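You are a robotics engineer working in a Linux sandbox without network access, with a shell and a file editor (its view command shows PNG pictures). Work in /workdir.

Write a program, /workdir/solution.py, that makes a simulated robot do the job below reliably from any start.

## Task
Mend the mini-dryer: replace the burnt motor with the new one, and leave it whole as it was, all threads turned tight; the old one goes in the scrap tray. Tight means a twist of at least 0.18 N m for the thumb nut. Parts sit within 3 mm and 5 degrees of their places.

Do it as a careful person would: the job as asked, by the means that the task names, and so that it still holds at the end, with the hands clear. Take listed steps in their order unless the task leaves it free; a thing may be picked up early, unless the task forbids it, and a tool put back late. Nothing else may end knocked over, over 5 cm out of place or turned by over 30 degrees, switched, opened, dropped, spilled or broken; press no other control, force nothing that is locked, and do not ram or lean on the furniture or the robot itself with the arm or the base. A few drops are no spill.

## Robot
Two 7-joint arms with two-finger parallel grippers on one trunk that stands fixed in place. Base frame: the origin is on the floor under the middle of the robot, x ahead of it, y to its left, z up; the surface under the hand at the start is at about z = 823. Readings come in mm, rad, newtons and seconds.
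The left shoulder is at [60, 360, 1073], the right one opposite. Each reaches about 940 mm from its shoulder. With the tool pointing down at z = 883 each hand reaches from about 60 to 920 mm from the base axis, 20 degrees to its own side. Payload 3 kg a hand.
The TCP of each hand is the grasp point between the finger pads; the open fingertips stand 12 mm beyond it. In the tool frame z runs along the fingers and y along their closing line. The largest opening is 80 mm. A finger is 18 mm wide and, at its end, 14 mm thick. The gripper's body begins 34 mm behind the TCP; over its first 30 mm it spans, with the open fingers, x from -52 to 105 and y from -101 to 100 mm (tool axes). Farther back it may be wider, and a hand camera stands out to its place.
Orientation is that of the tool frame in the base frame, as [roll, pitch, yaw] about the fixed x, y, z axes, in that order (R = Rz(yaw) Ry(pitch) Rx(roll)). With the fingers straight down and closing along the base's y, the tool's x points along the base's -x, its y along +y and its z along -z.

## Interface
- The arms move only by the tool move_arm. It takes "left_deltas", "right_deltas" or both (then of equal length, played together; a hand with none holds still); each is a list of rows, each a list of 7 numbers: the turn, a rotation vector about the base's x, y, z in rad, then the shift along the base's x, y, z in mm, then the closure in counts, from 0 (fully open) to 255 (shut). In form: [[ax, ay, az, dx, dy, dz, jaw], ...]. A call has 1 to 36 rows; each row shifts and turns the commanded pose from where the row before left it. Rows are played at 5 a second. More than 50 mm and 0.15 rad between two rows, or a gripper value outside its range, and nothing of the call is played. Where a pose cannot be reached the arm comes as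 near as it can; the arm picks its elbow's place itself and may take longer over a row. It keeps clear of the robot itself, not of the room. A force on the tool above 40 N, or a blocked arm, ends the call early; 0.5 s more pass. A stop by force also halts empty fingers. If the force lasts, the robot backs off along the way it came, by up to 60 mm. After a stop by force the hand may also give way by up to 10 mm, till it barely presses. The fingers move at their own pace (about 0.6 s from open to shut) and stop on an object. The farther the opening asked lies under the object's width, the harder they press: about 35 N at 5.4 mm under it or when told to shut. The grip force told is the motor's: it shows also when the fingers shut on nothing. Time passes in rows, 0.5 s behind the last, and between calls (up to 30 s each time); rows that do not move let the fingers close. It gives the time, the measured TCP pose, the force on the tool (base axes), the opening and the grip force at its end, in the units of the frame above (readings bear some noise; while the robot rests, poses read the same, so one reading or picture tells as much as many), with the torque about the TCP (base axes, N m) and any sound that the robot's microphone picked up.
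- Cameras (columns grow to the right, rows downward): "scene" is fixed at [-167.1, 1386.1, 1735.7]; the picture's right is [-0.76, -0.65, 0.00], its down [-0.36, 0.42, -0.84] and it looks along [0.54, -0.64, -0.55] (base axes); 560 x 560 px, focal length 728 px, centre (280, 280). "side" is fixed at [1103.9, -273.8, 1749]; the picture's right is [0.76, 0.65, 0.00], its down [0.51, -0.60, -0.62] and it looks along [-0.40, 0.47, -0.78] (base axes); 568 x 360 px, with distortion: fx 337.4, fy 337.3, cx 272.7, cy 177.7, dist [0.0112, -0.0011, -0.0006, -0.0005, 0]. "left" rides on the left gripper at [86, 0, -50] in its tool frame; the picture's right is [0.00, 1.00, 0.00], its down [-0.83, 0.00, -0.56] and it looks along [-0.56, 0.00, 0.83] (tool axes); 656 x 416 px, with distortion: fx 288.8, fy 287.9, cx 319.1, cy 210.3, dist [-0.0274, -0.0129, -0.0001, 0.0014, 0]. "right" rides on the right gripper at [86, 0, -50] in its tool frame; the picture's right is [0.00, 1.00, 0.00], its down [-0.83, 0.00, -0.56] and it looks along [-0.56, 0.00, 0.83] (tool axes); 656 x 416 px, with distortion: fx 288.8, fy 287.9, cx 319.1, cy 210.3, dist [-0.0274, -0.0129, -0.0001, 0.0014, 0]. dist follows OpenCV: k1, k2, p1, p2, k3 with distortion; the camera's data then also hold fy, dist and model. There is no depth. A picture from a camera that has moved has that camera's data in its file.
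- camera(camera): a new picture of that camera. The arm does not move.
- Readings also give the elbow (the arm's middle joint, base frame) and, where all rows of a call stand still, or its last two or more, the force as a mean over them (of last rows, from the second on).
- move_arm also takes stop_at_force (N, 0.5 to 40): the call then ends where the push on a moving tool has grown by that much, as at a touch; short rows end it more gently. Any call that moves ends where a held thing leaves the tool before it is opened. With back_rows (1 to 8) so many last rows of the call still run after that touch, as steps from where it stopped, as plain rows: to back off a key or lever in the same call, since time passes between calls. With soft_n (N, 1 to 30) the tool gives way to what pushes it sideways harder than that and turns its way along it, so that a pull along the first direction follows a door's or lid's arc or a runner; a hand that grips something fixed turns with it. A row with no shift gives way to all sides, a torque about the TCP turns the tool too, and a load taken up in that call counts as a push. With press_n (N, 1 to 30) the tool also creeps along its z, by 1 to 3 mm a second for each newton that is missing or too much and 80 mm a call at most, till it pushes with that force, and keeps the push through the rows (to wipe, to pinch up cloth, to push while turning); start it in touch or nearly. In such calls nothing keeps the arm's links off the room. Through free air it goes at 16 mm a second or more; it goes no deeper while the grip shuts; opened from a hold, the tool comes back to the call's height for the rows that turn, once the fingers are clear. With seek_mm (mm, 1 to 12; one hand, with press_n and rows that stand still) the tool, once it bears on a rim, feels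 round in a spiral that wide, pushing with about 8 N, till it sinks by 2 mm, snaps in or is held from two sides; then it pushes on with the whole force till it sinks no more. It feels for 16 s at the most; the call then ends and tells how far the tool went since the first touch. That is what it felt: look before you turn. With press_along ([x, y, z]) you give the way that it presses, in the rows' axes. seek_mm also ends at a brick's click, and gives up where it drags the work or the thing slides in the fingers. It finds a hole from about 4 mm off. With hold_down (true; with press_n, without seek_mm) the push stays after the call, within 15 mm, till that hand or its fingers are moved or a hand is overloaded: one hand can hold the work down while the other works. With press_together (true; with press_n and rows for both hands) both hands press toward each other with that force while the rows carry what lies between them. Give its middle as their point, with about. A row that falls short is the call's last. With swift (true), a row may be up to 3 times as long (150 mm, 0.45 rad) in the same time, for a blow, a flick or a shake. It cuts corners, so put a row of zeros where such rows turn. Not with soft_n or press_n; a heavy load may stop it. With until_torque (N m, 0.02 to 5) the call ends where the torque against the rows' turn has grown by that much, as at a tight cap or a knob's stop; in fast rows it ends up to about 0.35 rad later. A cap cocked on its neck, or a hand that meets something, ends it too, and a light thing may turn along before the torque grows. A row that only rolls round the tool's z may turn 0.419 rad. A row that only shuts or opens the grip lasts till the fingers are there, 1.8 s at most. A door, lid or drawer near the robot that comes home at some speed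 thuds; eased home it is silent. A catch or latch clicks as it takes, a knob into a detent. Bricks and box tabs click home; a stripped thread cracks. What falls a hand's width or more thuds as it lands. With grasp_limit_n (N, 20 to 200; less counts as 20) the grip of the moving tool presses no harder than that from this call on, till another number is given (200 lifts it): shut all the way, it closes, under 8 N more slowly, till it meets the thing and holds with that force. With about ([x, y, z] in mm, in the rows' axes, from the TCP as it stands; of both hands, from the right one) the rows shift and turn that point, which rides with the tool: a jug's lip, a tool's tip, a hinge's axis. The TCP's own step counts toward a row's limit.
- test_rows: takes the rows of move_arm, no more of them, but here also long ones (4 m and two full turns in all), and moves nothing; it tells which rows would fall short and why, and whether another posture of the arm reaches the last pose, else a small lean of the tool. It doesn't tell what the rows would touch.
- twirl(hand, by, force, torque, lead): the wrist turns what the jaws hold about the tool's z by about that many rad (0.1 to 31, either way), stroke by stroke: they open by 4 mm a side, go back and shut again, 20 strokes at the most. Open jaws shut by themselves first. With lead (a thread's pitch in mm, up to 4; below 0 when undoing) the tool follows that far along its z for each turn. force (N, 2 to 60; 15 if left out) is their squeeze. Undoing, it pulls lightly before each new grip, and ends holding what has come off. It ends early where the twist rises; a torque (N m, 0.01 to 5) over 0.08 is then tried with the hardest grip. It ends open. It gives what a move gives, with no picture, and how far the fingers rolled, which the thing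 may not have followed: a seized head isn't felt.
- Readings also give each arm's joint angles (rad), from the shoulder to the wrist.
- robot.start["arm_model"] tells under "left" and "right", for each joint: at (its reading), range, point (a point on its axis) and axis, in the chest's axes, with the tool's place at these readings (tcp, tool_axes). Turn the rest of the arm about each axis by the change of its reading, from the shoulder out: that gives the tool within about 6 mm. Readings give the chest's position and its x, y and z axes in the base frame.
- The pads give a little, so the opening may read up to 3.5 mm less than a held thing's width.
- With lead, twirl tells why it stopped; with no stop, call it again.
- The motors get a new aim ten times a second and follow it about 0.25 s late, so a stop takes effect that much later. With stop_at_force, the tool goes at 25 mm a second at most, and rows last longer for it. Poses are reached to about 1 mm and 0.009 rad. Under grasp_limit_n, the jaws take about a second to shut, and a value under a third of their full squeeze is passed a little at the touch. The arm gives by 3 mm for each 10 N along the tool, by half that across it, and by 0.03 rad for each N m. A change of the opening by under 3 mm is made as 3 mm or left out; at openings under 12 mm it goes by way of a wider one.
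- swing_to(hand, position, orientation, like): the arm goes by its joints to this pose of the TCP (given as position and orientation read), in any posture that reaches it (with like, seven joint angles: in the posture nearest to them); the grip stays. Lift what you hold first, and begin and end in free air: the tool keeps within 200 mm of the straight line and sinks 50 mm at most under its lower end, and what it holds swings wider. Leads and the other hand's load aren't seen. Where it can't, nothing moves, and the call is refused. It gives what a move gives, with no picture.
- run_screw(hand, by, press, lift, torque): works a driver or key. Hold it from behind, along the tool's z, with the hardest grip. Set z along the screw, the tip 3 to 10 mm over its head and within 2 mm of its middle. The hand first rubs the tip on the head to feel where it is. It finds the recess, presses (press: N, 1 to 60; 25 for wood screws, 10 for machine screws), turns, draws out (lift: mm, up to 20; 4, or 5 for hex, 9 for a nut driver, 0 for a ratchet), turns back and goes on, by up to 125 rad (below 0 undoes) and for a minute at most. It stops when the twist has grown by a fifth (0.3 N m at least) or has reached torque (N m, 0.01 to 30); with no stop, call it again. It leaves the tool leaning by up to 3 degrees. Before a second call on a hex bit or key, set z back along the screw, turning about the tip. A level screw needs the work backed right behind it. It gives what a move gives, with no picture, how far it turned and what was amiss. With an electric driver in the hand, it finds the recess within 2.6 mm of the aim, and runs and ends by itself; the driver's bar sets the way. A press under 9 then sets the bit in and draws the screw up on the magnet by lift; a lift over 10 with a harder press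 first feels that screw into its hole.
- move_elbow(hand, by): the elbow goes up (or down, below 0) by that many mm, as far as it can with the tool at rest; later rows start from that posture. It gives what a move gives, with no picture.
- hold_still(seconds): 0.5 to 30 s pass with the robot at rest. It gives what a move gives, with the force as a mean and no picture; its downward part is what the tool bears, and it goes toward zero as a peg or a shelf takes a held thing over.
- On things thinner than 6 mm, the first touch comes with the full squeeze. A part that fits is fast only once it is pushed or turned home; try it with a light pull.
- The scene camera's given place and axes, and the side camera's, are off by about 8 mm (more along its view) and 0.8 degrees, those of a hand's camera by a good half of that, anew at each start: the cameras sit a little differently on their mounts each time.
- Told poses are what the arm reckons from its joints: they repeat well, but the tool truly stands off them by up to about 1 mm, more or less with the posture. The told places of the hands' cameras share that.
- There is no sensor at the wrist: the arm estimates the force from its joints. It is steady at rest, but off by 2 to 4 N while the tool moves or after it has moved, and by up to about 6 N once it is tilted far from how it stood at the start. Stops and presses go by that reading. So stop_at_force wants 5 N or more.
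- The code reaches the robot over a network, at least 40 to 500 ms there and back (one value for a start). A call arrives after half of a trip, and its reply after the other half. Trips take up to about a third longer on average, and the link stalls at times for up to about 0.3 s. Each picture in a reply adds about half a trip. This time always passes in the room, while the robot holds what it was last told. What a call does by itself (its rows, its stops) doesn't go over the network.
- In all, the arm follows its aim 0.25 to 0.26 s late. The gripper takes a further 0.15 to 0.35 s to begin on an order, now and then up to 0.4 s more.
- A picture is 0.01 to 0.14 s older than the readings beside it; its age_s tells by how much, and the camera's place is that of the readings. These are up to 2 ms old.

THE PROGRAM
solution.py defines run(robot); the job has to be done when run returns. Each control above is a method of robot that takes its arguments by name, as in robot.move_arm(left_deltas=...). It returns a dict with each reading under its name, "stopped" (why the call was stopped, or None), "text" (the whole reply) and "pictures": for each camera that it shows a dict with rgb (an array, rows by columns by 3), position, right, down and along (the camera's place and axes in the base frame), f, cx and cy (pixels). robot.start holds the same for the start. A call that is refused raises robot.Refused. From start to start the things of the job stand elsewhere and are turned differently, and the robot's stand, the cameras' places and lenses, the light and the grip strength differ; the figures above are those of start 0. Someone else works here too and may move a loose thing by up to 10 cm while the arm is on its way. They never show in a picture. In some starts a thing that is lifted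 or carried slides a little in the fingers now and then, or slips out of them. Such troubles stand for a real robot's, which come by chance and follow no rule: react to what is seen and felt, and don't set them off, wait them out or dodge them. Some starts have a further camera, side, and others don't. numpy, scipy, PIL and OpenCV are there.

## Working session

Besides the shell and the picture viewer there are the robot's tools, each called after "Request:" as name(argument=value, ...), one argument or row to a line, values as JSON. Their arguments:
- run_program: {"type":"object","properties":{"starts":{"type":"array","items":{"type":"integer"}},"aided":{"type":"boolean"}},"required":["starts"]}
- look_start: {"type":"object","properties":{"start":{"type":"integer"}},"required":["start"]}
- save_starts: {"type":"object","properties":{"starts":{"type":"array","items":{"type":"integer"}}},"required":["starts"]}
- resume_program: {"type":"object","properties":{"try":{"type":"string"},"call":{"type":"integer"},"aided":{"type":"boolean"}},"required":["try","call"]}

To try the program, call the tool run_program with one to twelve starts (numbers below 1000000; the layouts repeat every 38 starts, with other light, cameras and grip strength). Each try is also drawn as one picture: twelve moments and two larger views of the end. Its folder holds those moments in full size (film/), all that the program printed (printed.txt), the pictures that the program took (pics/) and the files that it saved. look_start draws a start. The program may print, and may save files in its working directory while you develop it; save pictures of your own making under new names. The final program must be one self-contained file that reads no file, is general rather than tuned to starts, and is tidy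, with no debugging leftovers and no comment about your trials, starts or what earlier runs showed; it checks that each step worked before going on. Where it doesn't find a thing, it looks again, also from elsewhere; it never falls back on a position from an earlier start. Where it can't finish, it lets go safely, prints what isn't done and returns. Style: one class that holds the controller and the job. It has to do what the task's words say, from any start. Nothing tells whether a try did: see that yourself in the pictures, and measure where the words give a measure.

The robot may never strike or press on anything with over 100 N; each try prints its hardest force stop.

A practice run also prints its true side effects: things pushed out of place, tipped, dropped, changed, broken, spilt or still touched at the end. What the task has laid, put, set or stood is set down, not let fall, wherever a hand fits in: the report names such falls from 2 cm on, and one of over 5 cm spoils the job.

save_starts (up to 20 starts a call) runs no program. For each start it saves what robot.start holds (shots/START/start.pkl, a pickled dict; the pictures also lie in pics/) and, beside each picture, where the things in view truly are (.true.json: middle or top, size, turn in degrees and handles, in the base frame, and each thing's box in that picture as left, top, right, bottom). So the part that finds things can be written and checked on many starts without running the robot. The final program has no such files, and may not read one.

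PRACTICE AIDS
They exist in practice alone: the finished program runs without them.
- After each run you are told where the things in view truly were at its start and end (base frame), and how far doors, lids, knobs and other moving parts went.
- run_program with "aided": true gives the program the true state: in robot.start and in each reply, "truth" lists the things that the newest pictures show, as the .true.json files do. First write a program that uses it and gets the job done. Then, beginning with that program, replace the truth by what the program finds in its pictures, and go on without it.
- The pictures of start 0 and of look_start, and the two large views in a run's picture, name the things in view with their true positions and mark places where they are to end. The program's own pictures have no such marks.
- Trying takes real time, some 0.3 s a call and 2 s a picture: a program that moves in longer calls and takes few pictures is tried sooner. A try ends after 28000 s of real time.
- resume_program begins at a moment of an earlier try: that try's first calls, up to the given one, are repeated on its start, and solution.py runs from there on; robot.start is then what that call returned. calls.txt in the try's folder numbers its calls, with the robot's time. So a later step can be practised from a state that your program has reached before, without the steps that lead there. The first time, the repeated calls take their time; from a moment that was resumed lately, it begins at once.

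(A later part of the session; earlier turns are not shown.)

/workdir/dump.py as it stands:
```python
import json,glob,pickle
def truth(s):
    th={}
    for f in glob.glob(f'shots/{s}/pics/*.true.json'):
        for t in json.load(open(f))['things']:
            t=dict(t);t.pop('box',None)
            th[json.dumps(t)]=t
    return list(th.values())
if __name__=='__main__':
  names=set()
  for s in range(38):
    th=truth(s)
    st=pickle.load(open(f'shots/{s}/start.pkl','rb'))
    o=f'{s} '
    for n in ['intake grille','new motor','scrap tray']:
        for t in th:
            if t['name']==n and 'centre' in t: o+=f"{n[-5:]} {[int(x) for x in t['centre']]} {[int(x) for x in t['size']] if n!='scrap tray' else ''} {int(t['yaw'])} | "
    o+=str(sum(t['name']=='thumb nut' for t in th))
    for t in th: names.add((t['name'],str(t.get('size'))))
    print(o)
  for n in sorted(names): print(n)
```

Request:
run_program(
  starts=[150,151,153,156,160,162,164,167,174,175,182,183],
  aided=false,
)

```text
start 150: the program ran to its end; ended at 1688 s after 489 calls; force stops 0; side effects: none; picture: runs/023_start150/film.png
truly, at the start (base frame, mm): dryer housing middle [724.0, 246.0, 880.0], turned -112.0 degrees; new motor middle [785.0, 480.0, 859.0], turned -108.0 degrees; intake grille middle [714.0, 215.0, 938.0], turned -112.0 degrees; thumb nut middle [742.0, 284.0, 941.0], turned -112.0 degrees; thumb nut middle [686.0, 147.0, 941.0], turned -112.0 degrees; scrap tray top [711.0, -173.0, 819.0], turned -62.0 degrees; magenta tub middle [699.0, -371.0, 892.0], turned -95.0 degrees; scrap tray middle [711.0, -173.0, 830.0], turned -62.0 degrees; dog toothbrush middle [563.0, -465.0, 897.0], turned -109.0 degrees; chip reader middle [898.0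, -67.0, 828.0], turned -95.0 degrees; clear jar middle [572.0, -470.0, 901.0], turned -105.0 degrees; chip reader button middle [906.0, 14.0, 845.0], slid to -0.0 (shut 0.0, open 4.0)
truly, at the end (base frame, mm): dryer housing middle [724.0, 250.0, 880.0], turned -116.0 degrees; new motor middle [712.0, 220.0, 886.0], turned 166.0 degrees; intake grille middle [712.0, 220.0, 938.0], turned -115.0 degrees; thumb nut middle [744.0, 286.0, 941.0], turned -47.0 degrees; thumb nut middle [680.0, 153.0, 941.0], turned -57.0 degrees; burnt motor middle [716.0, -163.0, 855.0], turned -151.0 degrees; scrap tray top [711.0, -173.0, 819.0], turned -62.0 degrees; dog toothbrush middle [563.0, -465.0, 897.0], turned -109.0 degrees; clear jar middle [572.0, -470.0, 901.0], turned -105.0 degrees; red spatula middle [569.0, -579.0, 869.0], turned -105.0 degrees; magenta tub middle [699.0, -371.0, 892.0], turned -95.0 degrees; pink tub middle [566.0, -578.0, 867.0], turned -105.0 degrees; spare part board middle [785.0, 480.0, 821.0], turned -108.0 degrees; spare lead plug middle [823.0, -522.0, 827.0], turned -35.0 degrees; dryer leaflet middle [762.0, 796.0, 948.0], turned -93.0 degrees
truly, parts that move: chip reader button slides from 0 (shut) to 4 (open) mm: -0 at the start, -0 to -0 on the way, -0 at the end; slicker release button slides from 0 (shut) to 4 (open) mm: -0 at the start, -0 to -0 on the way, -0 at the end; comb drawer slides from 0 (shut) to 328 (open) mm: 0 at the start, 0 to 0 on the way, 0 at the end; ribbon drawer slides from 0 (shut) to 328 (open) mm: 0 at the start, 0 to 0 on the way, 0 at the end; nail grinder switch turns from 0 (shut) to 50 (open) degrees: -0 at the start, -0 to -0 on the way, -0 at the end
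The dryer is mended and the burnt motor is in the scrap tray.

start 151: the program ran to its end; ended at 1607 s after 496 calls; force stops 0; side effects: none; picture: runs/023_start151/film.png
truly, at the start (base frame, mm): dryer housing middle [792.0, 221.0, 888.0], turned -99.0 degrees; new motor middle [688.0, 496.0, 867.0], turned 101.0 degrees; intake grille middle [789.0, 188.0, 946.0], turned -99.0 degrees; thumb nut middle [800.0, 262.0, 949.0], turned -99.0 degrees; thumb nut middle [778.0, 115.0, 949.0], turned -99.0 degrees; scrap tray top [771.0, -159.0, 827.0], turned -87.0 degrees; dog toothbrush middle [700.0, -446.0, 905.0], turned -101.0 degrees; scrap tray middle [771.0, -159.0, 838.0], turned -87.0 degrees; magenta tub middle [822.0, -336.0, 900.0], turned -88.0 degrees; clear jar middle [710.0, -450.0, 909.0], turned -98.0 degrees
truly, at the end (base frame, mm): dryer housing middle [792.0, 219.0, 888.0], turned -102.0 degrees; new motor middle [788.0, 187.0, 894.0], turned 104.0 degrees; intake grille middle [788.0, 188.0, 946.0], turned -102.0 degrees; thumb nut middle [803.0, 259.0, 949.0], turned -35.0 degrees; thumb nut middle [772.0, 115.0, 949.0], turned -171.0 degrees; burnt motor middle [771.0, -155.0, 863.0], turned -136.0 degrees; scrap tray top [771.0, -159.0, 827.0], turned -87.0 degrees; dog toothbrush middle [700.0, -446.0, 905.0], turned -101.0 degrees; clear jar middle [710.0, -450.0, 909.0], turned -98.0 degrees; red spatula middle [720.0, -558.0, 876.0], turned -98.0 degrees; pink tub middle [717.0, -557.0, 875.0], turned -98.0 degrees; spare part board middle [713.0, 477.0, 829.0], turned -77.0 degrees; magenta tub middle [822.0, -336.0, 900.0], turned -88.0 degrees; dryer leaflet middle [760.0, 834.0, 955.0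], turned -86.0 degrees
truly, parts that move: chip reader button slides from 0 (shut) to 4 (open) mm: -0 at the start, -0 to -0 on the way, -0 at the end; slicker release button slides from 0 (shut) to 4 (open) mm: -0 at the start, -0 to -0 on the way, -0 at the end; nail grinder switch turns from 0 (shut) to 50 (open) degrees: -0 at the start, -0 to -0 on the way, -0 at the end; ribbon drawer slides from 0 (shut) to 328 (open) mm: 0 at the start, 0 to 0 on the way, 0 at the end; comb drawer slides from 0 (shut) to 328 (open) mm: 0 at the start, 0 to 0 on the way, 0 at the end
Setback: the fingers missed the second thumb nut.
The dryer is mended and the burnt motor is in the scrap tray.

start 153: the program ran to its end; ended at 1743 s after 463 calls; force stops 0; side effects: none; picture: runs/023_start153/film.png
truly, at the start (base frame, mm): dryer housing middle [735.0, 199.0, 886.0], turned -80.0 degrees; new motor middle [751.0, 428.0, 865.0], turned -153.0 degrees; intake grille middle [742.0, 167.0, 945.0], turned -80.0 degrees; thumb nut middle [729.0, 240.0, 948.0], turned -80.0 degrees; thumb nut middle [756.0, 94.0, 948.0], turned -80.0 degrees; scrap tray top [760.0, -139.0, 825.0], turned -55.0 degrees; magenta tub middle [785.0, -348.0, 899.0], turned -89.0 degrees; scrap tray middle [760.0, -139.0, 836.0], turned -55.0 degrees; dog toothbrush middle [660.0, -456.0, 903.0], turned -103.0 degrees; spare part board middle [773.0, 432.0, 827.0], turned -107.0 degrees; clear jar middle [670.0, -460.0, 907.0], turned -99.0 degrees; slicker release button middle [956.0, 421.0, 854.0], slid to -0.0 (shut 0.0, open 4.0)
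truly, at the end (base frame, mm): dryer housing middle [733.0, 198.0, 886.0], turned -80.0 degrees; new motor middle [741.0, 166.0, 892.0], turned -98.0 degrees; intake grille middle [741.0, 167.0, 945.0], turned -80.0 degrees; thumb nut middle [728.0, 239.0, 948.0], turned -12.0 degrees; thumb nut middle [754.0, 94.0, 948.0], turned -19.0 degrees; burnt motor middle [765.0, -131.0, 861.0], turned -120.0 degrees; scrap tray top [760.0, -139.0, 825.0], turned -55.0 degrees; dog toothbrush middle [660.0, -456.0, 903.0], turned -103.0 degrees; clear jar middle [670.0, -460.0, 907.0], turned -99.0 degrees; red spatula middle [678.0, -568.0, 875.0], turned -99.0 degrees; pink tub middle [675.0, -567.0, 873.0], turned -99.0 degrees; magenta tub middle [785.0, -348.0, 899.0], turned -89.0 degrees; spare part board middle [773.0, 432.0, 827.0], turned -107.0 degrees; dryer leaflet middle [744.0, 841.0, 954.0], turned -97.0 degrees
truly, parts that move: slicker release button slides from 0 (shut) to 4 (open) mm: -0 at the start, -0 to -0 on the way, -0 at the end; chip reader button slides from 0 (shut) to 4 (open) mm: -0 at the start, -0 to -0 on the way, -0 at the end; ribbon drawer slides from 0 (shut) to 328 (open) mm: 0 at the start, 0 to 0 on the way, 0 at the end; nail grinder switch turns from 0 (shut) to 50 (open) degrees: -0 at the start, -0 to -0 on the way, -0 at the end
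The dryer is mended and the burnt motor is in the scrap tray.

start 156: the program ran to its end; ended at 1750 s after 495 calls; force stops 0; side effects: none; picture: runs/023_start156/film.png
truly, at the start (base frame, mm): dryer housing middle [792.0, 238.0, 875.0], turned -91.0 degrees; new motor middle [713.0, 462.0, 854.0], turned -103.0 degrees; intake grille middle [793.0, 206.0, 934.0], turned -91.0 degrees; thumb nut middle [794.0, 280.0, 937.0], turned -91.0 degrees; thumb nut middle [793.0, 132.0, 937.0], turned -91.0 degrees; scrap tray top [866.0, -61.0, 814.0], turned -101.0 degrees
truly, at the end (base frame, mm): dryer housing middle [791.0, 236.0, 875.0], turned -91.0 degrees; new motor middle [793.0, 203.0, 881.0], turned -74.0 degrees; intake grille middle [793.0, 203.0, 934.0], turned -91.0 degrees; thumb nut middle [794.0, 277.0, 937.0], turned -172.0 degrees; thumb nut middle [791.0, 129.0, 937.0], turned -148.0 degrees; burnt motor middle [861.0, -67.0, 850.0], turned -120.0 degrees; scrap tray top [866.0, -61.0, 814.0], turned -101.0 degrees; dog toothbrush middle [756.0, -422.0, 892.0], turned -97.0 degrees; clear jar middle [766.0, -426.0, 896.0], turned -94.0 degrees; red spatula middle [783.0, -533.0, 864.0], turned -94.0 degrees; pink tub middle [781.0, -532.0, 862.0], turned -94.0 degrees; spare part board middle [728.0, 485.0, 816.0], turned -92.0 degrees; dryer leaflet middle [721.0, 815.0, 943.0], turned -85.0 degrees; magenta tub middle [870.0, -304.0, 888.0], turned -84.0 degrees
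truly, parts that move: chip reader button slides from 0 (shut) to 4 (open) mm: -0 at the start, -0 to -0 on the way, -0 at the end; slicker release button slides from 0 (shut) to 4 (open) mm: -0 at the start, -0 to -0 on the way, -0 at the end; nail grinder switch turns from 0 (shut) to 50 (open) degrees: -0 at the start, -0 to -0 on the way, -0 at the end; ribbon drawer slides from 0 (shut) to 328 (open) mm: 0 at the start, 0 to 0 on the way, 0 at the end; comb drawer slides from 0 (shut) to 328 (open) mm: 0 at the start, 0 to 0 on the way, 0 at the end
The dryer is mended and the burnt motor is in the scrap tray.

start 160: the program ran to its end; ended at 2047 s after 655 calls; force stops 0; side effects: none; picture: runs/023_start160/film.png
truly, at the start (base frame, mm): dryer housing middle [772.0, 80.0, 879.0], turned -107.0 degrees; new motor middle [758.0, 432.0, 858.0], turned -75.0 degrees; intake grille middle [764.0, 48.0, 938.0], turned -107.0 degrees; thumb nut middle [785.0, 119.0, 941.0], turned -107.0 degrees; thumb nut middle [743.0, -23.0, 941.0], turned -107.0 degrees; scrap tray top [898.0, -176.0, 818.0], turned -97.0 degrees; spare part board middle [758.0, 432.0, 820.0], turned -75.0 degrees
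truly, at the end (base frame, mm): dryer housing middle [772.0, 79.0, 879.0], turned -107.0 degrees; new motor middle [764.0, 47.0, 885.0], turned -48.0 degrees; intake grille middle [764.0, 47.0, 938.0], turned -107.0 degrees; thumb nut middle [786.0, 118.0, 941.0], turned -163.0 degrees; thumb nut middle [743.0, -23.0, 941.0], turned -46.0 degrees; burnt motor middle [892.0, -164.0, 855.0], turned -126.0 degrees; scrap tray top [899.0, -176.0, 818.0], turned -97.0 degrees; dog toothbrush middle [772.0, -487.0, 896.0], turned -99.0 degrees; clear jar middle [782.0, -491.0, 900.0], turned -96.0 degrees; red spatula middle [797.0, -598.0, 868.0], turned -95.0 degrees; pink tub middle [794.0, -598.0, 867.0], turned -96.0 degrees; spare part board middle [758.0, 432.0, 820.0], turned -75.0 degrees; magenta tub middle [889.0, -371.0, 892.0], turned -86.0 degrees; dryer leaflet middle [795.0, 804.0, 947.0], turned -86.0 degrees
truly, parts that move: chip reader button slides from 0 (shut) to 4 (open) mm: -0 at the start, -0 to -0 on the way, -0 at the end; slicker release button slides from 0 (shut) to 4 (open) mm: -0 at the start, -0 to -0 on the way, -0 at the end; ribbon drawer slides from 0 (shut) to 328 (open) mm: 0 at the start, 0 to 0 on the way, 0 at the end; nail grinder switch turns from 0 (shut) to 50 (open) degrees: -0 at the start, -0 to -0 on the way, -0 at the end; comb drawer slides from 0 (shut) to 328 (open) mm: 0 at the start, 0 to 0 on the way, 0 at the end
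Setback: the burnt motor could not be set down in the scrap tray.
Setback: the burnt motor could not be set down in the scrap tray.
The dryer is mended and the burnt motor is in the scrap tray.

start 162: the program ran to its end; ended at 1746 s after 534 calls; force stops 0; side effects: none; picture: runs/023_start162/film.png
truly, at the start (base frame, mm): dryer housing middle [716.0, -41.0, 891.0], turned -46.0 degrees; new motor middle [768.0, 374.0, 870.0], turned -174.0 degrees; intake grille middle [740.0, -63.0, 949.0], turned -46.0 degrees; thumb nut middle [688.0, -10.0, 952.0], turned -46.0 degrees; thumb nut middle [791.0, -116.0, 952.0], turned -46.0 degrees; scrap tray top [686.0, -305.0, 830.0], turned -69.0 degrees; dog toothbrush middle [596.0, -587.0, 908.0], turned -107.0 degrees; magenta tub middle [728.0, -489.0, 904.0], turned -94.0 degrees; scrap tray middle [686.0, -305.0, 841.0], turned -69.0 degrees; clear jar middle [605.0, -592.0, 912.0], turned -104.0 degrees; red spatula middle [605.0, -701.0, 880.0], turned -103.0 degrees; pink tub middle [603.0, -700.0, 878.0], turned -104.0 degrees; spare part board middle [782.0, 360.0, 832.0], turned -96.0 degrees
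truly, at the end (base frame, mm): dryer housing middle [721.0, -46.0, 891.0], turned -45.0 degrees; new motor middle [745.0, -68.0, 897.0], turned 140.0 degrees; intake grille middle [745.0, -68.0, 949.0], turned -45.0 degrees; thumb nut middle [693.0, -15.0, 952.0], turned 15.0 degrees; thumb nut middle [797.0, -120.0, 952.0], turned 24.0 degrees; burnt motor middle [684.0, -300.0, 866.0], turned -75.0 degrees; scrap tray top [686.0, -305.0, 830.0], turned -69.0 degrees; dog toothbrush middle [596.0, -587.0, 908.0], turned -107.0 degrees; magenta tub middle [728.0, -489.0, 904.0], turned -94.0 degrees; clear jar middle [605.0, -592.0, 912.0], turned -104.0 degrees; red spatula middle [605.0, -701.0, 880.0], turned -103.0 degrees; dryer leaflet middle [789.0, 685.0, 959.0], turned -91.0 degrees; pink tub middle [603.0, -700.0, 878.0], turned -104.0 degrees; scrap tray middle [686.0, -305.0, 841.0], turned -69.0 degrees; spare part board middle [782.0, 360.0, 832.0], turned -96.0 degrees; spare lead plug middle [858.0, -635.0, 838.0], turned -33.0 degrees
truly, parts that move: chip reader button slides from 0 (shut) to 4 (open) mm: -0 at the start, -0 to -0 on the way, -0 at the end; slicker release button slides from 0 (shut) to 4 (open) mm: -0 at the start, -0 to -0 on the way, -0 at the end; nail grinder switch turns from 0 (shut) to 50 (open) degrees: -0 at the start, -0 to -0 on the way, -0 at the end; ribbon drawer slides from 0 (shut) to 328 (open) mm: 0 at the start, 0 to 0 on the way, 0 at the end; comb drawer slides from 0 (shut) to 328 (open) mm: 0 at the start, 0 to 0 on the way, 0 at the end
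The dryer is mended and the burnt motor is in the scrap tray.

start 164: the program ran to its end; ended at 1740 s after 559 calls; force stops 0; side effects: none; picture: runs/023_start164/film.png
truly, at the start (base frame, mm): dryer housing middle [778.0, 169.0, 884.0], turned -45.0 degrees; new motor middle [824.0, 503.0, 863.0], turned 14.0 degrees; intake grille middle [802.0, 147.0, 942.0], turned -45.0 degrees; thumb nut middle [750.0, 199.0, 945.0], turned -45.0 degrees; thumb nut middle [854.0, 94.0, 945.0], turned -45.0 degrees; scrap tray top [814.0, -133.0, 823.0], turned -97.0 degrees; spare part board middle [805.0, 509.0, 825.0], turned -86.0 degrees
truly, at the end (base frame, mm): dryer housing middle [781.0, 168.0, 884.0], turned -45.0 degrees; new motor middle [806.0, 147.0, 890.0], turned -50.0 degrees; intake grille middle [806.0, 147.0, 942.0], turned -45.0 degrees; thumb nut middle [753.0, 199.0, 945.0], turned 22.0 degrees; thumb nut middle [858.0, 95.0, 945.0], turned 13.0 degrees; burnt motor middle [812.0, -140.0, 859.0], turned -73.0 degrees; scrap tray top [814.0, -133.0, 823.0], turned -97.0 degrees; dog toothbrush middle [750.0, -455.0, 901.0], turned -100.0 degrees; clear jar middle [760.0, -459.0, 905.0], turned -97.0 degrees; red spatula middle [772.0, -566.0, 873.0], turned -97.0 degrees; pink tub middle [769.0, -566.0, 871.0], turned -97.0 degrees; spare part board middle [805.0, 509.0, 825.0], turned -86.0 degrees; magenta tub middle [870.0, -343.0, 897.0], turned -87.0 degrees; dryer leaflet middle [770.0, 818.0, 952.0], turned -86.0 degrees
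truly, parts that move: chip reader button slides from 0 (shut) to 4 (open) mm: -0 at the start, -0 to -0 on the way, -0 at the end; slicker release button slides from 0 (shut) to 4 (open) mm: -0 at the start, -0 to -0 on the way, -0 at the end; ribbon drawer slides from 0 (shut) to 328 (open) mm: 0 at the start, 0 to 0 on the way, 0 at the end; comb drawer slides from 0 (shut) to 328 (open) mm: 0 at the start, 0 to 0 on the way, 0 at the end
Setback: the fingers missed the burnt motor.
The dryer is mended and the burnt motor is in the scrap tray.

start 167: the program ran to its end; ended at 1601 s after 452 calls; force stops 0; side effects: none; picture: runs/023_start167/film.png
truly, at the start (base frame, mm): dryer housing middle [780.0, 221.0, 893.0], turned -90.0 degrees; new motor middle [692.0, 393.0, 872.0], turned 102.0 degrees; intake grille middle [782.0, 189.0, 952.0], turned -90.0 degrees; thumb nut middle [782.0, 263.0, 955.0], turned -90.0 degrees; thumb nut middle [783.0, 115.0, 955.0], turned -90.0 degrees; scrap tray top [726.0, -185.0, 832.0], turned -76.0 degrees; scrap tray middle [726.0, -185.0, 843.0], turned -76.0 degrees; magenta tub middle [753.0, -403.0, 906.0], turned -90.0 degrees
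truly, at the end (base frame, mm): dryer housing middle [779.0, 223.0, 893.0], turned -96.0 degrees; new motor middle [778.0, 191.0, 899.0], turned 126.0 degrees; intake grille middle [778.0, 190.0, 952.0], turned -96.0 degrees; thumb nut middle [785.0, 264.0, 955.0], turned -20.0 degrees; thumb nut middle [771.0, 117.0, 955.0], turned -32.0 degrees; burnt motor middle [732.0, -179.0, 869.0], turned -120.0 degrees; scrap tray top [726.0, -185.0, 832.0], turned -76.0 degrees; dog toothbrush middle [627.0, -509.0, 910.0], turned -104.0 degrees; clear jar middle [636.0, -513.0, 914.0], turned -100.0 degrees; red spatula middle [642.0, -621.0, 882.0], turned -100.0 degrees; magenta tub middle [753.0, -403.0, 906.0], turned -90.0 degrees; pink tub middle [640.0, -621.0, 881.0], turned -100.0 degrees; dryer leaflet middle [716.0, 713.0, 961.0], turned -92.0 degrees; spare part board middle [684.0, 418.0, 834.0], turned -98.0 degrees; spare lead plug middle [891.0, -542.0, 841.0], turned -30.0 degrees
truly, parts that move: chip reader button slides from 0 (shut) to 4 (open) mm: -0 at the start, -0 to -0 on the way, -0 at the end; slicker release button slides from 0 (shut) to 4 (open) mm: -0 at the start, -0 to -0 on the way, -0 at the end; nail grinder switch turns from 0 (shut) to 50 (open) degrees: -0 at the start, -0 to -0 on the way, -0 at the end; comb drawer slides from 0 (shut) to 328 (open) mm: 0 at the start, 0 to 0 on the way, 0 at the end
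The dryer is mended and the burnt motor is in the scrap tray.

start 174: the program ran to its end; ended at 1836 s after 564 calls; force stops 0; side effects: none; picture: runs/023_start174/film.png
truly, at the start (base frame, mm): dryer housing middle [724.0, 85.0, 891.0], turned -53.0 degrees; new motor middle [775.0, 356.0, 870.0], turned 108.0 degrees; intake grille middle [745.0, 61.0, 949.0], turned -53.0 degrees; thumb nut middle [700.0, 120.0, 952.0], turned -53.0 degrees; thumb nut middle [790.0, 2.0, 952.0], turned -53.0 degrees; scrap tray top [737.0, -281.0, 830.0], turned -104.0 degrees; magenta tub middle [724.0, -454.0, 903.0], turned -93.0 degrees; scrap tray middle [737.0, -281.0, 841.0], turned -104.0 degrees; spare part board middle [787.0, 369.0, 832.0], turned -117.0 degrees; dog toothbrush middle [593.0, -554.0, 908.0], turned -107.0 degrees; clear jar middle [602.0, -558.0, 912.0], turned -103.0 degrees
truly, at the end (base frame, mm): dryer housing middle [728.0, 82.0, 891.0], turned -53.0 degrees; new motor middle [749.0, 57.0, 897.0], turned 101.0 degrees; intake grille middle [750.0, 57.0, 949.0], turned -53.0 degrees; thumb nut middle [705.0, 116.0, 952.0], turned 6.0 degrees; thumb nut middle [794.0, -2.0, 952.0], turned 12.0 degrees; burnt motor middle [749.0, -276.0, 866.0], turned -150.0 degrees; scrap tray top [737.0, -281.0, 830.0], turned -104.0 degrees; dog toothbrush middle [593.0, -554.0, 908.0], turned -107.0 degrees; clear jar middle [602.0, -558.0, 912.0], turned -103.0 degrees; magenta tub middle [724.0, -454.0, 903.0], turned -93.0 degrees; red spatula middle [603.0, -667.0, 879.0], turned -103.0 degrees; pink tub middle [600.0, -666.0, 878.0], turned -103.0 degrees; dryer leaflet middle [769.0, 706.0, 958.0], turned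 -91.0 degrees; spare part board middle [787.0, 369.0, 832.0], turned -117.0 degrees; spare lead plug middle [855.0, -600.0, 838.0], turned -33.0 degrees; scrap tray middle [737.0, -281.0, 841.0], turned -104.0 degrees
truly, parts that move: chip reader button slides from 0 (shut) to 4 (open) mm: -0 at the start, -0 to -0 on the way, -0 at the end; slicker release button slides from 0 (shut) to 4 (open) mm: -0 at the start, -0 to -0 on the way, -0 at the end; ribbon drawer slides from 0 (shut) to 328 (open) mm: 0 at the start, 0 to 0 on the way, 0 at the end; comb drawer slides from 0 (shut) to 328 (open) mm: 0 at the start, 0 to 0 on the way, 0 at the end; nail grinder switch turns from 0 (shut) to 50 (open) degrees: -0 at the start, -0 to -0 on the way, -0 at the end
The dryer is mended and the burnt motor is in the scrap tray.

start 175: the program ran to its end; ended at 1629 s after 532 calls; force stops 0; side effects: none; picture: runs/023_start175/film.png
truly, at the start (base frame, mm): dryer housing middle [763.0, 122.0, 893.0], turned -65.0 degrees; new motor middle [671.0, 460.0, 872.0], turned -133.0 degrees; intake grille middle [779.0, 93.0, 951.0], turned -65.0 degrees; thumb nut middle [747.0, 160.0, 954.0], turned -65.0 degrees; thumb nut middle [810.0, 26.0, 954.0], turned -65.0 degrees; scrap tray top [774.0, -115.0, 832.0], turned -104.0 degrees; scrap tray middle [774.0, -115.0, 843.0], turned -104.0 degrees; dog toothbrush middle [738.0, -451.0, 910.0], turned -97.0 degrees; spare part board middle [689.0, 465.0, 834.0], turned -76.0 degrees; magenta tub middle [853.0, -332.0, 905.0], turned -84.0 degrees; clear jar middle [748.0, -454.0, 914.0], turned -94.0 degrees
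truly, at the end (base frame, mm): dryer housing middle [769.0, 118.0, 893.0], turned -66.0 degrees; new motor middle [785.0, 88.0, 899.0], turned -154.0 degrees; intake grille middle [785.0, 90.0, 951.0], turned -66.0 degrees; thumb nut middle [754.0, 156.0, 954.0], turned -10.0 degrees; thumb nut middle [814.0, 21.0, 954.0], turned -42.0 degrees; burnt motor middle [772.0, -117.0, 868.0], turned 149.0 degrees; scrap tray top [774.0, -115.0, 832.0], turned -104.0 degrees; dog toothbrush middle [738.0, -451.0, 910.0], turned -97.0 degrees; clear jar middle [748.0, -454.0, 914.0], turned -94.0 degrees; red spatula middle [766.0, -561.0, 882.0], turned -94.0 degrees; pink tub middle [763.0, -561.0, 880.0], turned -94.0 degrees; spare part board middle [689.0, 465.0, 834.0], turned -76.0 degrees; magenta tub middle [853.0, -332.0, 905.0], turned -84.0 degrees; dryer leaflet middle [712.0, 810.0, 961.0], turned -83.0 degrees
truly, parts that move: chip reader button slides from 0 (shut) to 4 (open) mm: -0 at the start, -0 to -0 on the way, -0 at the end; slicker release button slides from 0 (shut) to 4 (open) mm: -0 at the start, -0 to -0 on the way, -0 at the end; ribbon drawer slides from 0 (shut) to 328 (open) mm: 0 at the start, 0 to 0 on the way, 0 at the end; nail grinder switch turns from 0 (shut) to 50 (open) degrees: -0 at the start, -0 to -0 on the way, -0 at the end; comb drawer slides from 0 (shut) to 328 (open) mm: 0 at the start, 0 to 0 on the way, 0 at the end
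The dryer is mended and the burnt motor is in the scrap tray.

start 182: the program ran to its end; ended at 1668 s after 483 calls; force stops 0; side effects: none; picture: runs/023_start182/film.png
truly, at the start (base frame, mm): dryer housing middle [794.0, 234.0, 877.0], turned -100.0 degrees; new motor middle [785.0, 446.0, 856.0], turned -15.0 degrees; intake grille middle [790.0, 201.0, 935.0], turned -100.0 degrees; thumb nut middle [803.0, 274.0, 938.0], turned -100.0 degrees; thumb nut middle [777.0, 129.0, 938.0], turned -100.0 degrees; scrap tray top [869.0, -121.0, 816.0], turned -72.0 degrees; magenta tub middle [861.0, -352.0, 889.0], turned -86.0 degrees; dog toothbrush middle [743.0, -467.0, 894.0], turned -99.0 degrees; scrap tray middle [869.0, -121.0, 827.0], turned -72.0 degrees; clear jar middle [753.0, -470.0, 898.0], turned -96.0 degrees
truly, at the end (base frame, mm): dryer housing middle [792.0, 233.0, 877.0], turned -105.0 degrees; new motor middle [786.0, 202.0, 883.0], turned -91.0 degrees; intake grille middle [785.0, 202.0, 935.0], turned -105.0 degrees; thumb nut middle [805.0, 273.0, 938.0], turned 139.0 degrees; thumb nut middle [766.0, 130.0, 938.0], turned -89.0 degrees; burnt motor middle [868.0, -132.0, 852.0], turned -131.0 degrees; scrap tray top [869.0, -121.0, 816.0], turned -72.0 degrees; dog toothbrush middle [743.0, -467.0, 894.0], turned -99.0 degrees; clear jar middle [753.0, -470.0, 898.0], turned -96.0 degrees; red spatula middle [767.0, -578.0, 866.0], turned -96.0 degrees; pink tub middle [764.0, -577.0, 864.0], turned -96.0 degrees; dryer leaflet middle [739.0, 758.0, 945.0], turned -86.0 degrees; spare part board middle [758.0, 464.0, 818.0], turned -79.0 degrees; magenta tub middle [861.0, -352.0, 889.0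], turned -86.0 degrees
truly, parts that move: chip reader button slides from 0 (shut) to 4 (open) mm: -0 at the start, -0 to -0 on the way, -0 at the end; slicker release button slides from 0 (shut) to 4 (open) mm: -0 at the start, -0 to -0 on the way, -0 at the end; comb drawer slides from 0 (shut) to 328 (open) mm: 0 at the start, 0 to 0 on the way, 0 at the end; nail grinder switch turns from 0 (shut) to 50 (open) degrees: -0 at the start, -0 to -0 on the way, -0 at the end; ribbon drawer slides from 0 (shut) to 328 (open) mm: 0 at the start, 0 to 0 on the way, 0 at the end
The dryer is mended and the burnt motor is in the scrap tray.

start 183: the program ran to its end; ended at 1802 s after 577 calls; force stops 0; side effects: none; picture: runs/023_start183/film.png
truly, at the start (base frame, mm): dryer housing middle [796.0, 110.0, 884.0], turned -85.0 degrees; new motor middle [803.0, 386.0, 863.0], turned -4.0 degrees; intake grille middle [801.0, 78.0, 943.0], turned -85.0 degrees; thumb nut middle [794.0, 152.0, 946.0], turned -85.0 degrees; thumb nut middle [808.0, 5.0, 946.0], turned -85.0 degrees; scrap tray top [808.0, -195.0, 823.0], turned -116.0 degrees; scrap tray middle [808.0, -195.0, 834.0], turned -116.0 degrees; dog toothbrush middle [725.0, -509.0, 901.0], turned -101.0 degrees; magenta tub middle [847.0, -399.0, 897.0], turned -88.0 degrees; clear jar middle [735.0, -513.0, 905.0], turned -98.0 degrees; spare part board middle [791.0, 402.0, 825.0], turned -100.0 degrees
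truly, at the end (base frame, mm): dryer housing middle [798.0, 108.0, 884.0], turned -86.0 degrees; new motor middle [803.0, 76.0, 890.0], turned 45.0 degrees; intake grille middle [803.0, 76.0, 943.0], turned -85.0 degrees; thumb nut middle [797.0, 150.0, 946.0], turned -44.0 degrees; thumb nut middle [809.0, 2.0, 946.0], turned -73.0 degrees; burnt motor middle [804.0, -197.0, 859.0], turned -119.0 degrees; scrap tray top [808.0, -195.0, 823.0], turned -116.0 degrees; dog toothbrush middle [725.0, -509.0, 901.0], turned -101.0 degrees; clear jar middle [735.0, -513.0, 905.0], turned -98.0 degrees; red spatula middle [745.0, -621.0, 873.0], turned -98.0 degrees; pink tub middle [743.0, -620.0, 871.0], turned -98.0 degrees; magenta tub middle [847.0, -399.0, 897.0], turned -88.0 degrees; dryer leaflet middle [772.0, 762.0, 952.0], turned -93.0 degrees; spare part board middle [791.0, 402.0, 825.0], turned -100.0 degrees
truly, parts that move: chip reader button slides from 0 (shut) to 4 (open) mm: -0 at the start, -0 to -0 on the way, -0 at the end; slicker release button slides from 0 (shut) to 4 (open) mm: -0 at the start, -0 to -0 on the way, -0 at the end; ribbon drawer slides from 0 (shut) to 328 (open) mm: 0 at the start, 0 to 0 on the way, 0 at the end; nail grinder switch turns from 0 (shut) to 50 (open) degrees: -0 at the start, -0 to -0 on the way, -0 at the end
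The dryer is mended and the burnt motor is in the scrap tray.
```

```bash
cd /workdir; cp solution.py dev/final_023.py; ls runs/023_start160 runs/023_start160/film; ls runs/023_start160/pics | wc -l; head -5 runs/023_start160/calls.txt | cut -c1-300; cat dev/off.py
```

```text
runs/023_start160:
calls.txt
film
film.png
pics
printed.txt
solution.py

runs/023_start160/film:
00_0s.png
01_41s.png
02_80s.png
03_137s.png
04_197s.png
05_287s.png
06_641s.png
07_897s.png
08_1180s.png
09_1454s.png
10_1766s.png
11_2047s.png
182
1 2.3 s swing_to
2 4.2 s swing_to
3 5.6 s hold_still
4 5.7 s camera
5 8.7 s swing_to
import sys,glob,json,time,pickle; sys.path[:0]=['/workdir/dev','/workdir']
from vision import *
from vw import load
from dump import truth
from mont import mont
np.set_printoptions(precision=2,suppress=True,linewidth=200)
def tr(s,n): return [t for t in truth(s) if t['name']==n][0]
def wd(s,h='left'): return wood_tone(load(f'shots/{s}/pics/000_{h}.png')['rgb'])
CAM=np.eye(4); CAM[:3,:3]=np.array([[0,1,0],[-.8268,0,-.5625],[-.5625,0,.8268]]).T; CAM[:3,3]=[86.4,0,-50.5]
def jobstate(run,n=None):
    fs=sorted(glob.glob(f'{run}/job*.pkl'),key=lambda f:int(f.split('job')[-1][:-4]))
    if n is not None: fs=[f for f in fs if int(f.split('job')[-1][:-4])<=n]
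    return pickle.load(open(fs[-1],'rb'))
def rview(run,n,J=None):
    J=J or jobstate(run); p=glob.glob(f'{run}/pics/{n:03d}_*.png')[0]; h='left' if 'left' in p else 'right'
    pic=load(p); v=make_view(pic,J['mount'][h],J['wood'][h]); raw=make_view(pic,np.zeros(6),J['wood'][h]).pose
    return v,pic['rgb'],raw@inv(CAM)
def overlay(rgb,px,k=4,pad=25,box=None):
    im=cv2.resize(rgb[:,:,::-1],None,fx=k,fy=k,interpolation=cv2.INTER_CUBIC)
    for u,w in px: cv2.circle(im,(int((u+.5)*k),int((w+.5)*k)),2,(0,0,255),-1)
    q=px[(px>0).all(1)]
    a,b=(np.maximum(q.min(0)-pad,0),q.max(0)+pad) if box is None else np.array(box)
    return im[int(a[1]*k):int(b[1]*k),int(a[0]*k):int(b[0]*k)]
def model_px(v,part,pose): return project(v,outline(v,part.edges,place_of(pose)[None],pose[:3,2])[0][0])
def mapim(J):
    F=J['free']; H=(~F[1:]).sum(0)
    im=cv2.applyColorMap((H*42).astype(np.uint8),cv2.COLORMAP_JET); im[F[0]]=255
    for y in(360,-360): im[np.abs(norm(MAP_CELLS[...,:2]-[60,y],axis=-1)-790)<2.5]=0
    for k,s in J['spots'].items():
        im[disc(place_of(s),{'i':30,'a':20,'b':16}.get(k[0],8))]=(200,0,200)
    return im[50:185,50:350]
def picpath(run,call):
    cs=[int(l.split()[0]) for l in open(f'{run}/calls.txt') if 'camera' in l]
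    ps=sorted((p for p in glob.glob(f'{run}/pics/*.png') if '/000_' not in p),key=lambda p:int(p.split('/')[-1].split('_')[0]))
    return ps[cs.index(call)]
def cview(run,call,J=None):
    J=J or jobstate(run); p=picpath(run,call); h='left' if 'left' in p else 'right'
    pic=load(p); v=make_view(pic,J['mount'][h],J['wood'][h]); raw=make_view(pic,np.zeros(6),J['wood'][h]).pose
    return v,pic['rgb'],raw@inv(CAM)
def sheet(ims,cols=2,out='/tmp/a.png'):
    H=max(i.shape[0] for i in ims); W=max(i.shape[1] for i in ims)
    ims=[cv2.copyMakeBorder(np.ascontiguousarray(i),0,H-i.shape[0],0,W-i.shape[1],0) for i in ims]
    ims+=[ims[0]*0]*(-len(ims)%cols)
    cv2.imwrite(out,np.vstack([np.hstack(ims[i:i+cols]) for i in range(0,len(ims),cols)]))
def cim(run,call): return cv2.imread(picpath(run,call))
def cams(run,lo,hi): return [c for c in [int(l.split()[0]) for l in open(f'{run}/calls.txt') if 'camera' in l] if lo<=c<=hi]
import types as _ty
def _reg():
    m=_ty.ModuleType('solution'); m.__dict__.update(globals()); sys.modules['solution']=m
_reg()
```

View /workdir/runs/023_start160/film.png

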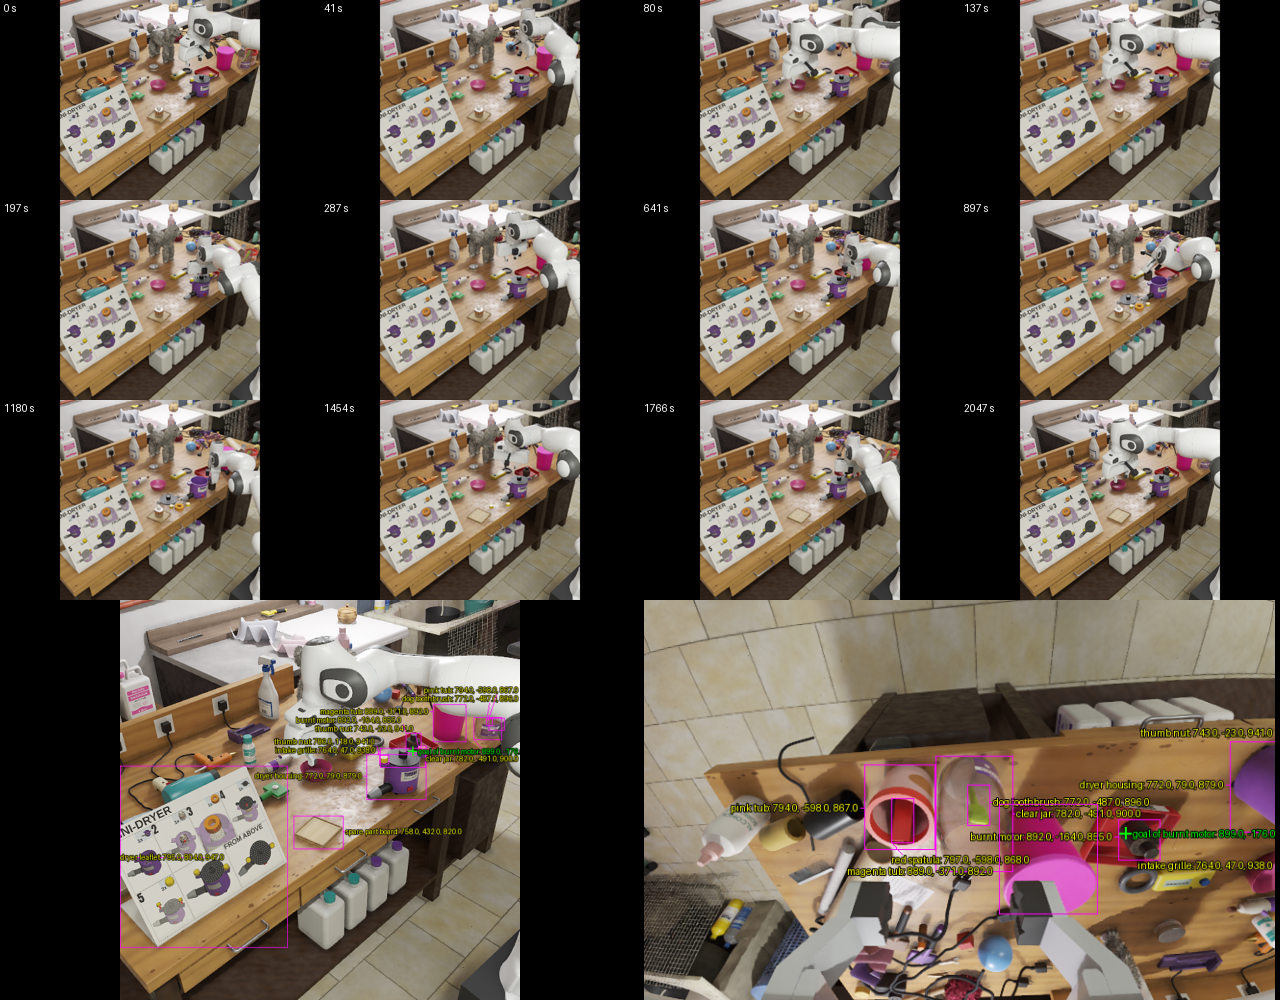

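```bash
cd /workdir && cat > /tmp/m.py <<'E'
import glob,cv2,numpy as np
ims=[]
for r in sorted(glob.glob('runs/023_start*')):
    f=sorted(glob.glob(r+'/film/11_*'))[0]
    im=cv2.imread(f)
    im=cv2.resize(im,(480,480*im.shape[0]//im.shape[1]),interpolation=cv2.INTER_AREA)
    im=cv2.copyMakeBorder(im,0,max(0,480-im.shape[0]),0,0,0)[:480]
    cv2.putText(im,r[-3:],(5,25),0,.9,(0,255,255),2); ims.append(im[30:400])
cv2.imwrite('/tmp/ends.png',np.vstack([np.hstack(ims[i:i+4]) for i in range(0,12,4)]))
E
python /tmp/m.py; awk '$2>780 && $2<1260' runs/023_start160/calls.txt | awk '{printf "%s:%s:%s ", $1,$2,substr($4,1,4)}' | fold -w 200; head -c 600 runs/023_start160/pics/$(ls runs/023_start160/pics | grep json | sed -n 50p)
```

```text
242:784.4:move 243:786.9:move 244:789.0:move 245:790.4:move 246:791.6:move 247:795.1:move 248:798.6:swin 249:800.8:swin 250:802.2:hold 251:802.3:came 252:806.4:move 253:808.8:swin 254:812.4:swin 255:8
13.9:move 256:815.3:hold 257:815.4:came 258:819.7:move 259:821.0:hold 260:822.6:move 261:824.4:move 262:845.5:move 263:851.5:move 264:853.8:move 265:856.0:move 266:857.6:move 267:858.8:move 268:861.5:
move 269:863.1:swin 270:864.5:move 271:866.6:move 272:868.0:hold 273:868.1:came 274:872.2:move 275:873.6:hold 276:875.2:move 277:876.4:move 278:897.2:move 279:911.2:move 280:913.0:move 281:914.4:move 
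282:915.9:move 283:917.3:hold 284:917.4:came 285:938.7:move 286:951.3:move 287:953.6:move 288:955.4:move 289:956.5:move 290:958.2:move 291:959.2:move 292:961.1:move 293:962.6:hold 294:962.7:came 295:9
64.5:move 296:965.7:move 297:967.9:move 298:970.5:swin 299:973.5:swin 300:974.9:hold 301:975.0:came 302:979.5:move 303:982.5:swin 304:985.4:swin 305:987.0:move 306:989.0:move 307:990.5:hold 308:990.6:
came 309:994.8:move 310:996.1:hold 311:997.7:move 312:998.9:move 313:1001.8:move 314:1004.1:move 315:1006.2:move 316:1007.8:move 317:1009.0:move 318:1011.7:move 319:1013.4:swin 320:1014.9:move 321:101
6.9:move 322:1018.3:hold 323:1018.5:came 324:1022.5:move 325:1023.8:hold 326:1025.4:move 327:1026.6:move 328:1047.4:move 329:1061.6:move 330:1063.5:move 331:1065.0:move 332:1066.3:move 333:1067.8:hold
 334:1067.9:came 335:1089.1:move 336:1101.8:move 337:1104.1:move 338:1105.3:move 339:1106.3:move 340:1107.6:move 341:1108.7:move 342:1110.1:move 343:1111.5:hold 344:1111.7:came 345:1113.5:move 346:111
4.7:move 347:1116.9:move 348:1119.8:swin 349:1122.0:swin 350:1123.4:hold 351:1123.5:came 352:1128.4:move 353:1130.8:swin 354:1132.2:swin 355:1133.8:move 356:1135.8:move 357:1137.2:hold 358:1137.3:came
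 359:1141.5:move 360:1142.8:hold 361:1144.4:move 362:1145.6:move 363:1166.1:move 364:1174.0:move 365:1180.3:move 366:1182.5:move 367:1184.1:move 368:1185.3:move 369:1188.8:move 370:1191.9:swin 371:119
5.3:swin 372:1196.8:move 373:1198.8:move 374:1200.2:hold 375:1200.3:came 376:1204.4:move 377:1205.7:hold 378:1207.3:move 379:1208.5:move 380:1225.5:move 381:1230.7:move 382:1232.8:move 383:1235.2:move
 384:1236.9:move 385:1238.1:move 386:1240.5:move 387:1244.6:swin 388:1246.0:hold 389:1246.1:came 390:1247.9:move 391:1249.0:move 392:1251.4:swin 393:1254.5:swin 394:1256.0:hold 395:1256.1:came 396:125
9.6:swin {"position": [817.7, -40.4, 1082.1], "right": [-0.4977, -0.8674, -0.0006], "down": [-0.7153, 0.4101, 0.5659], "along": [-0.4905, 0.2822, -0.8246], "f": 288.8, "cx": 319.1, "cy": 210.3, "fy": 287.9, "dist": [-0.0274, -0.0129, -0.0001, 0.0014, 0], "model": "radial", "age_s": 0.025}
```

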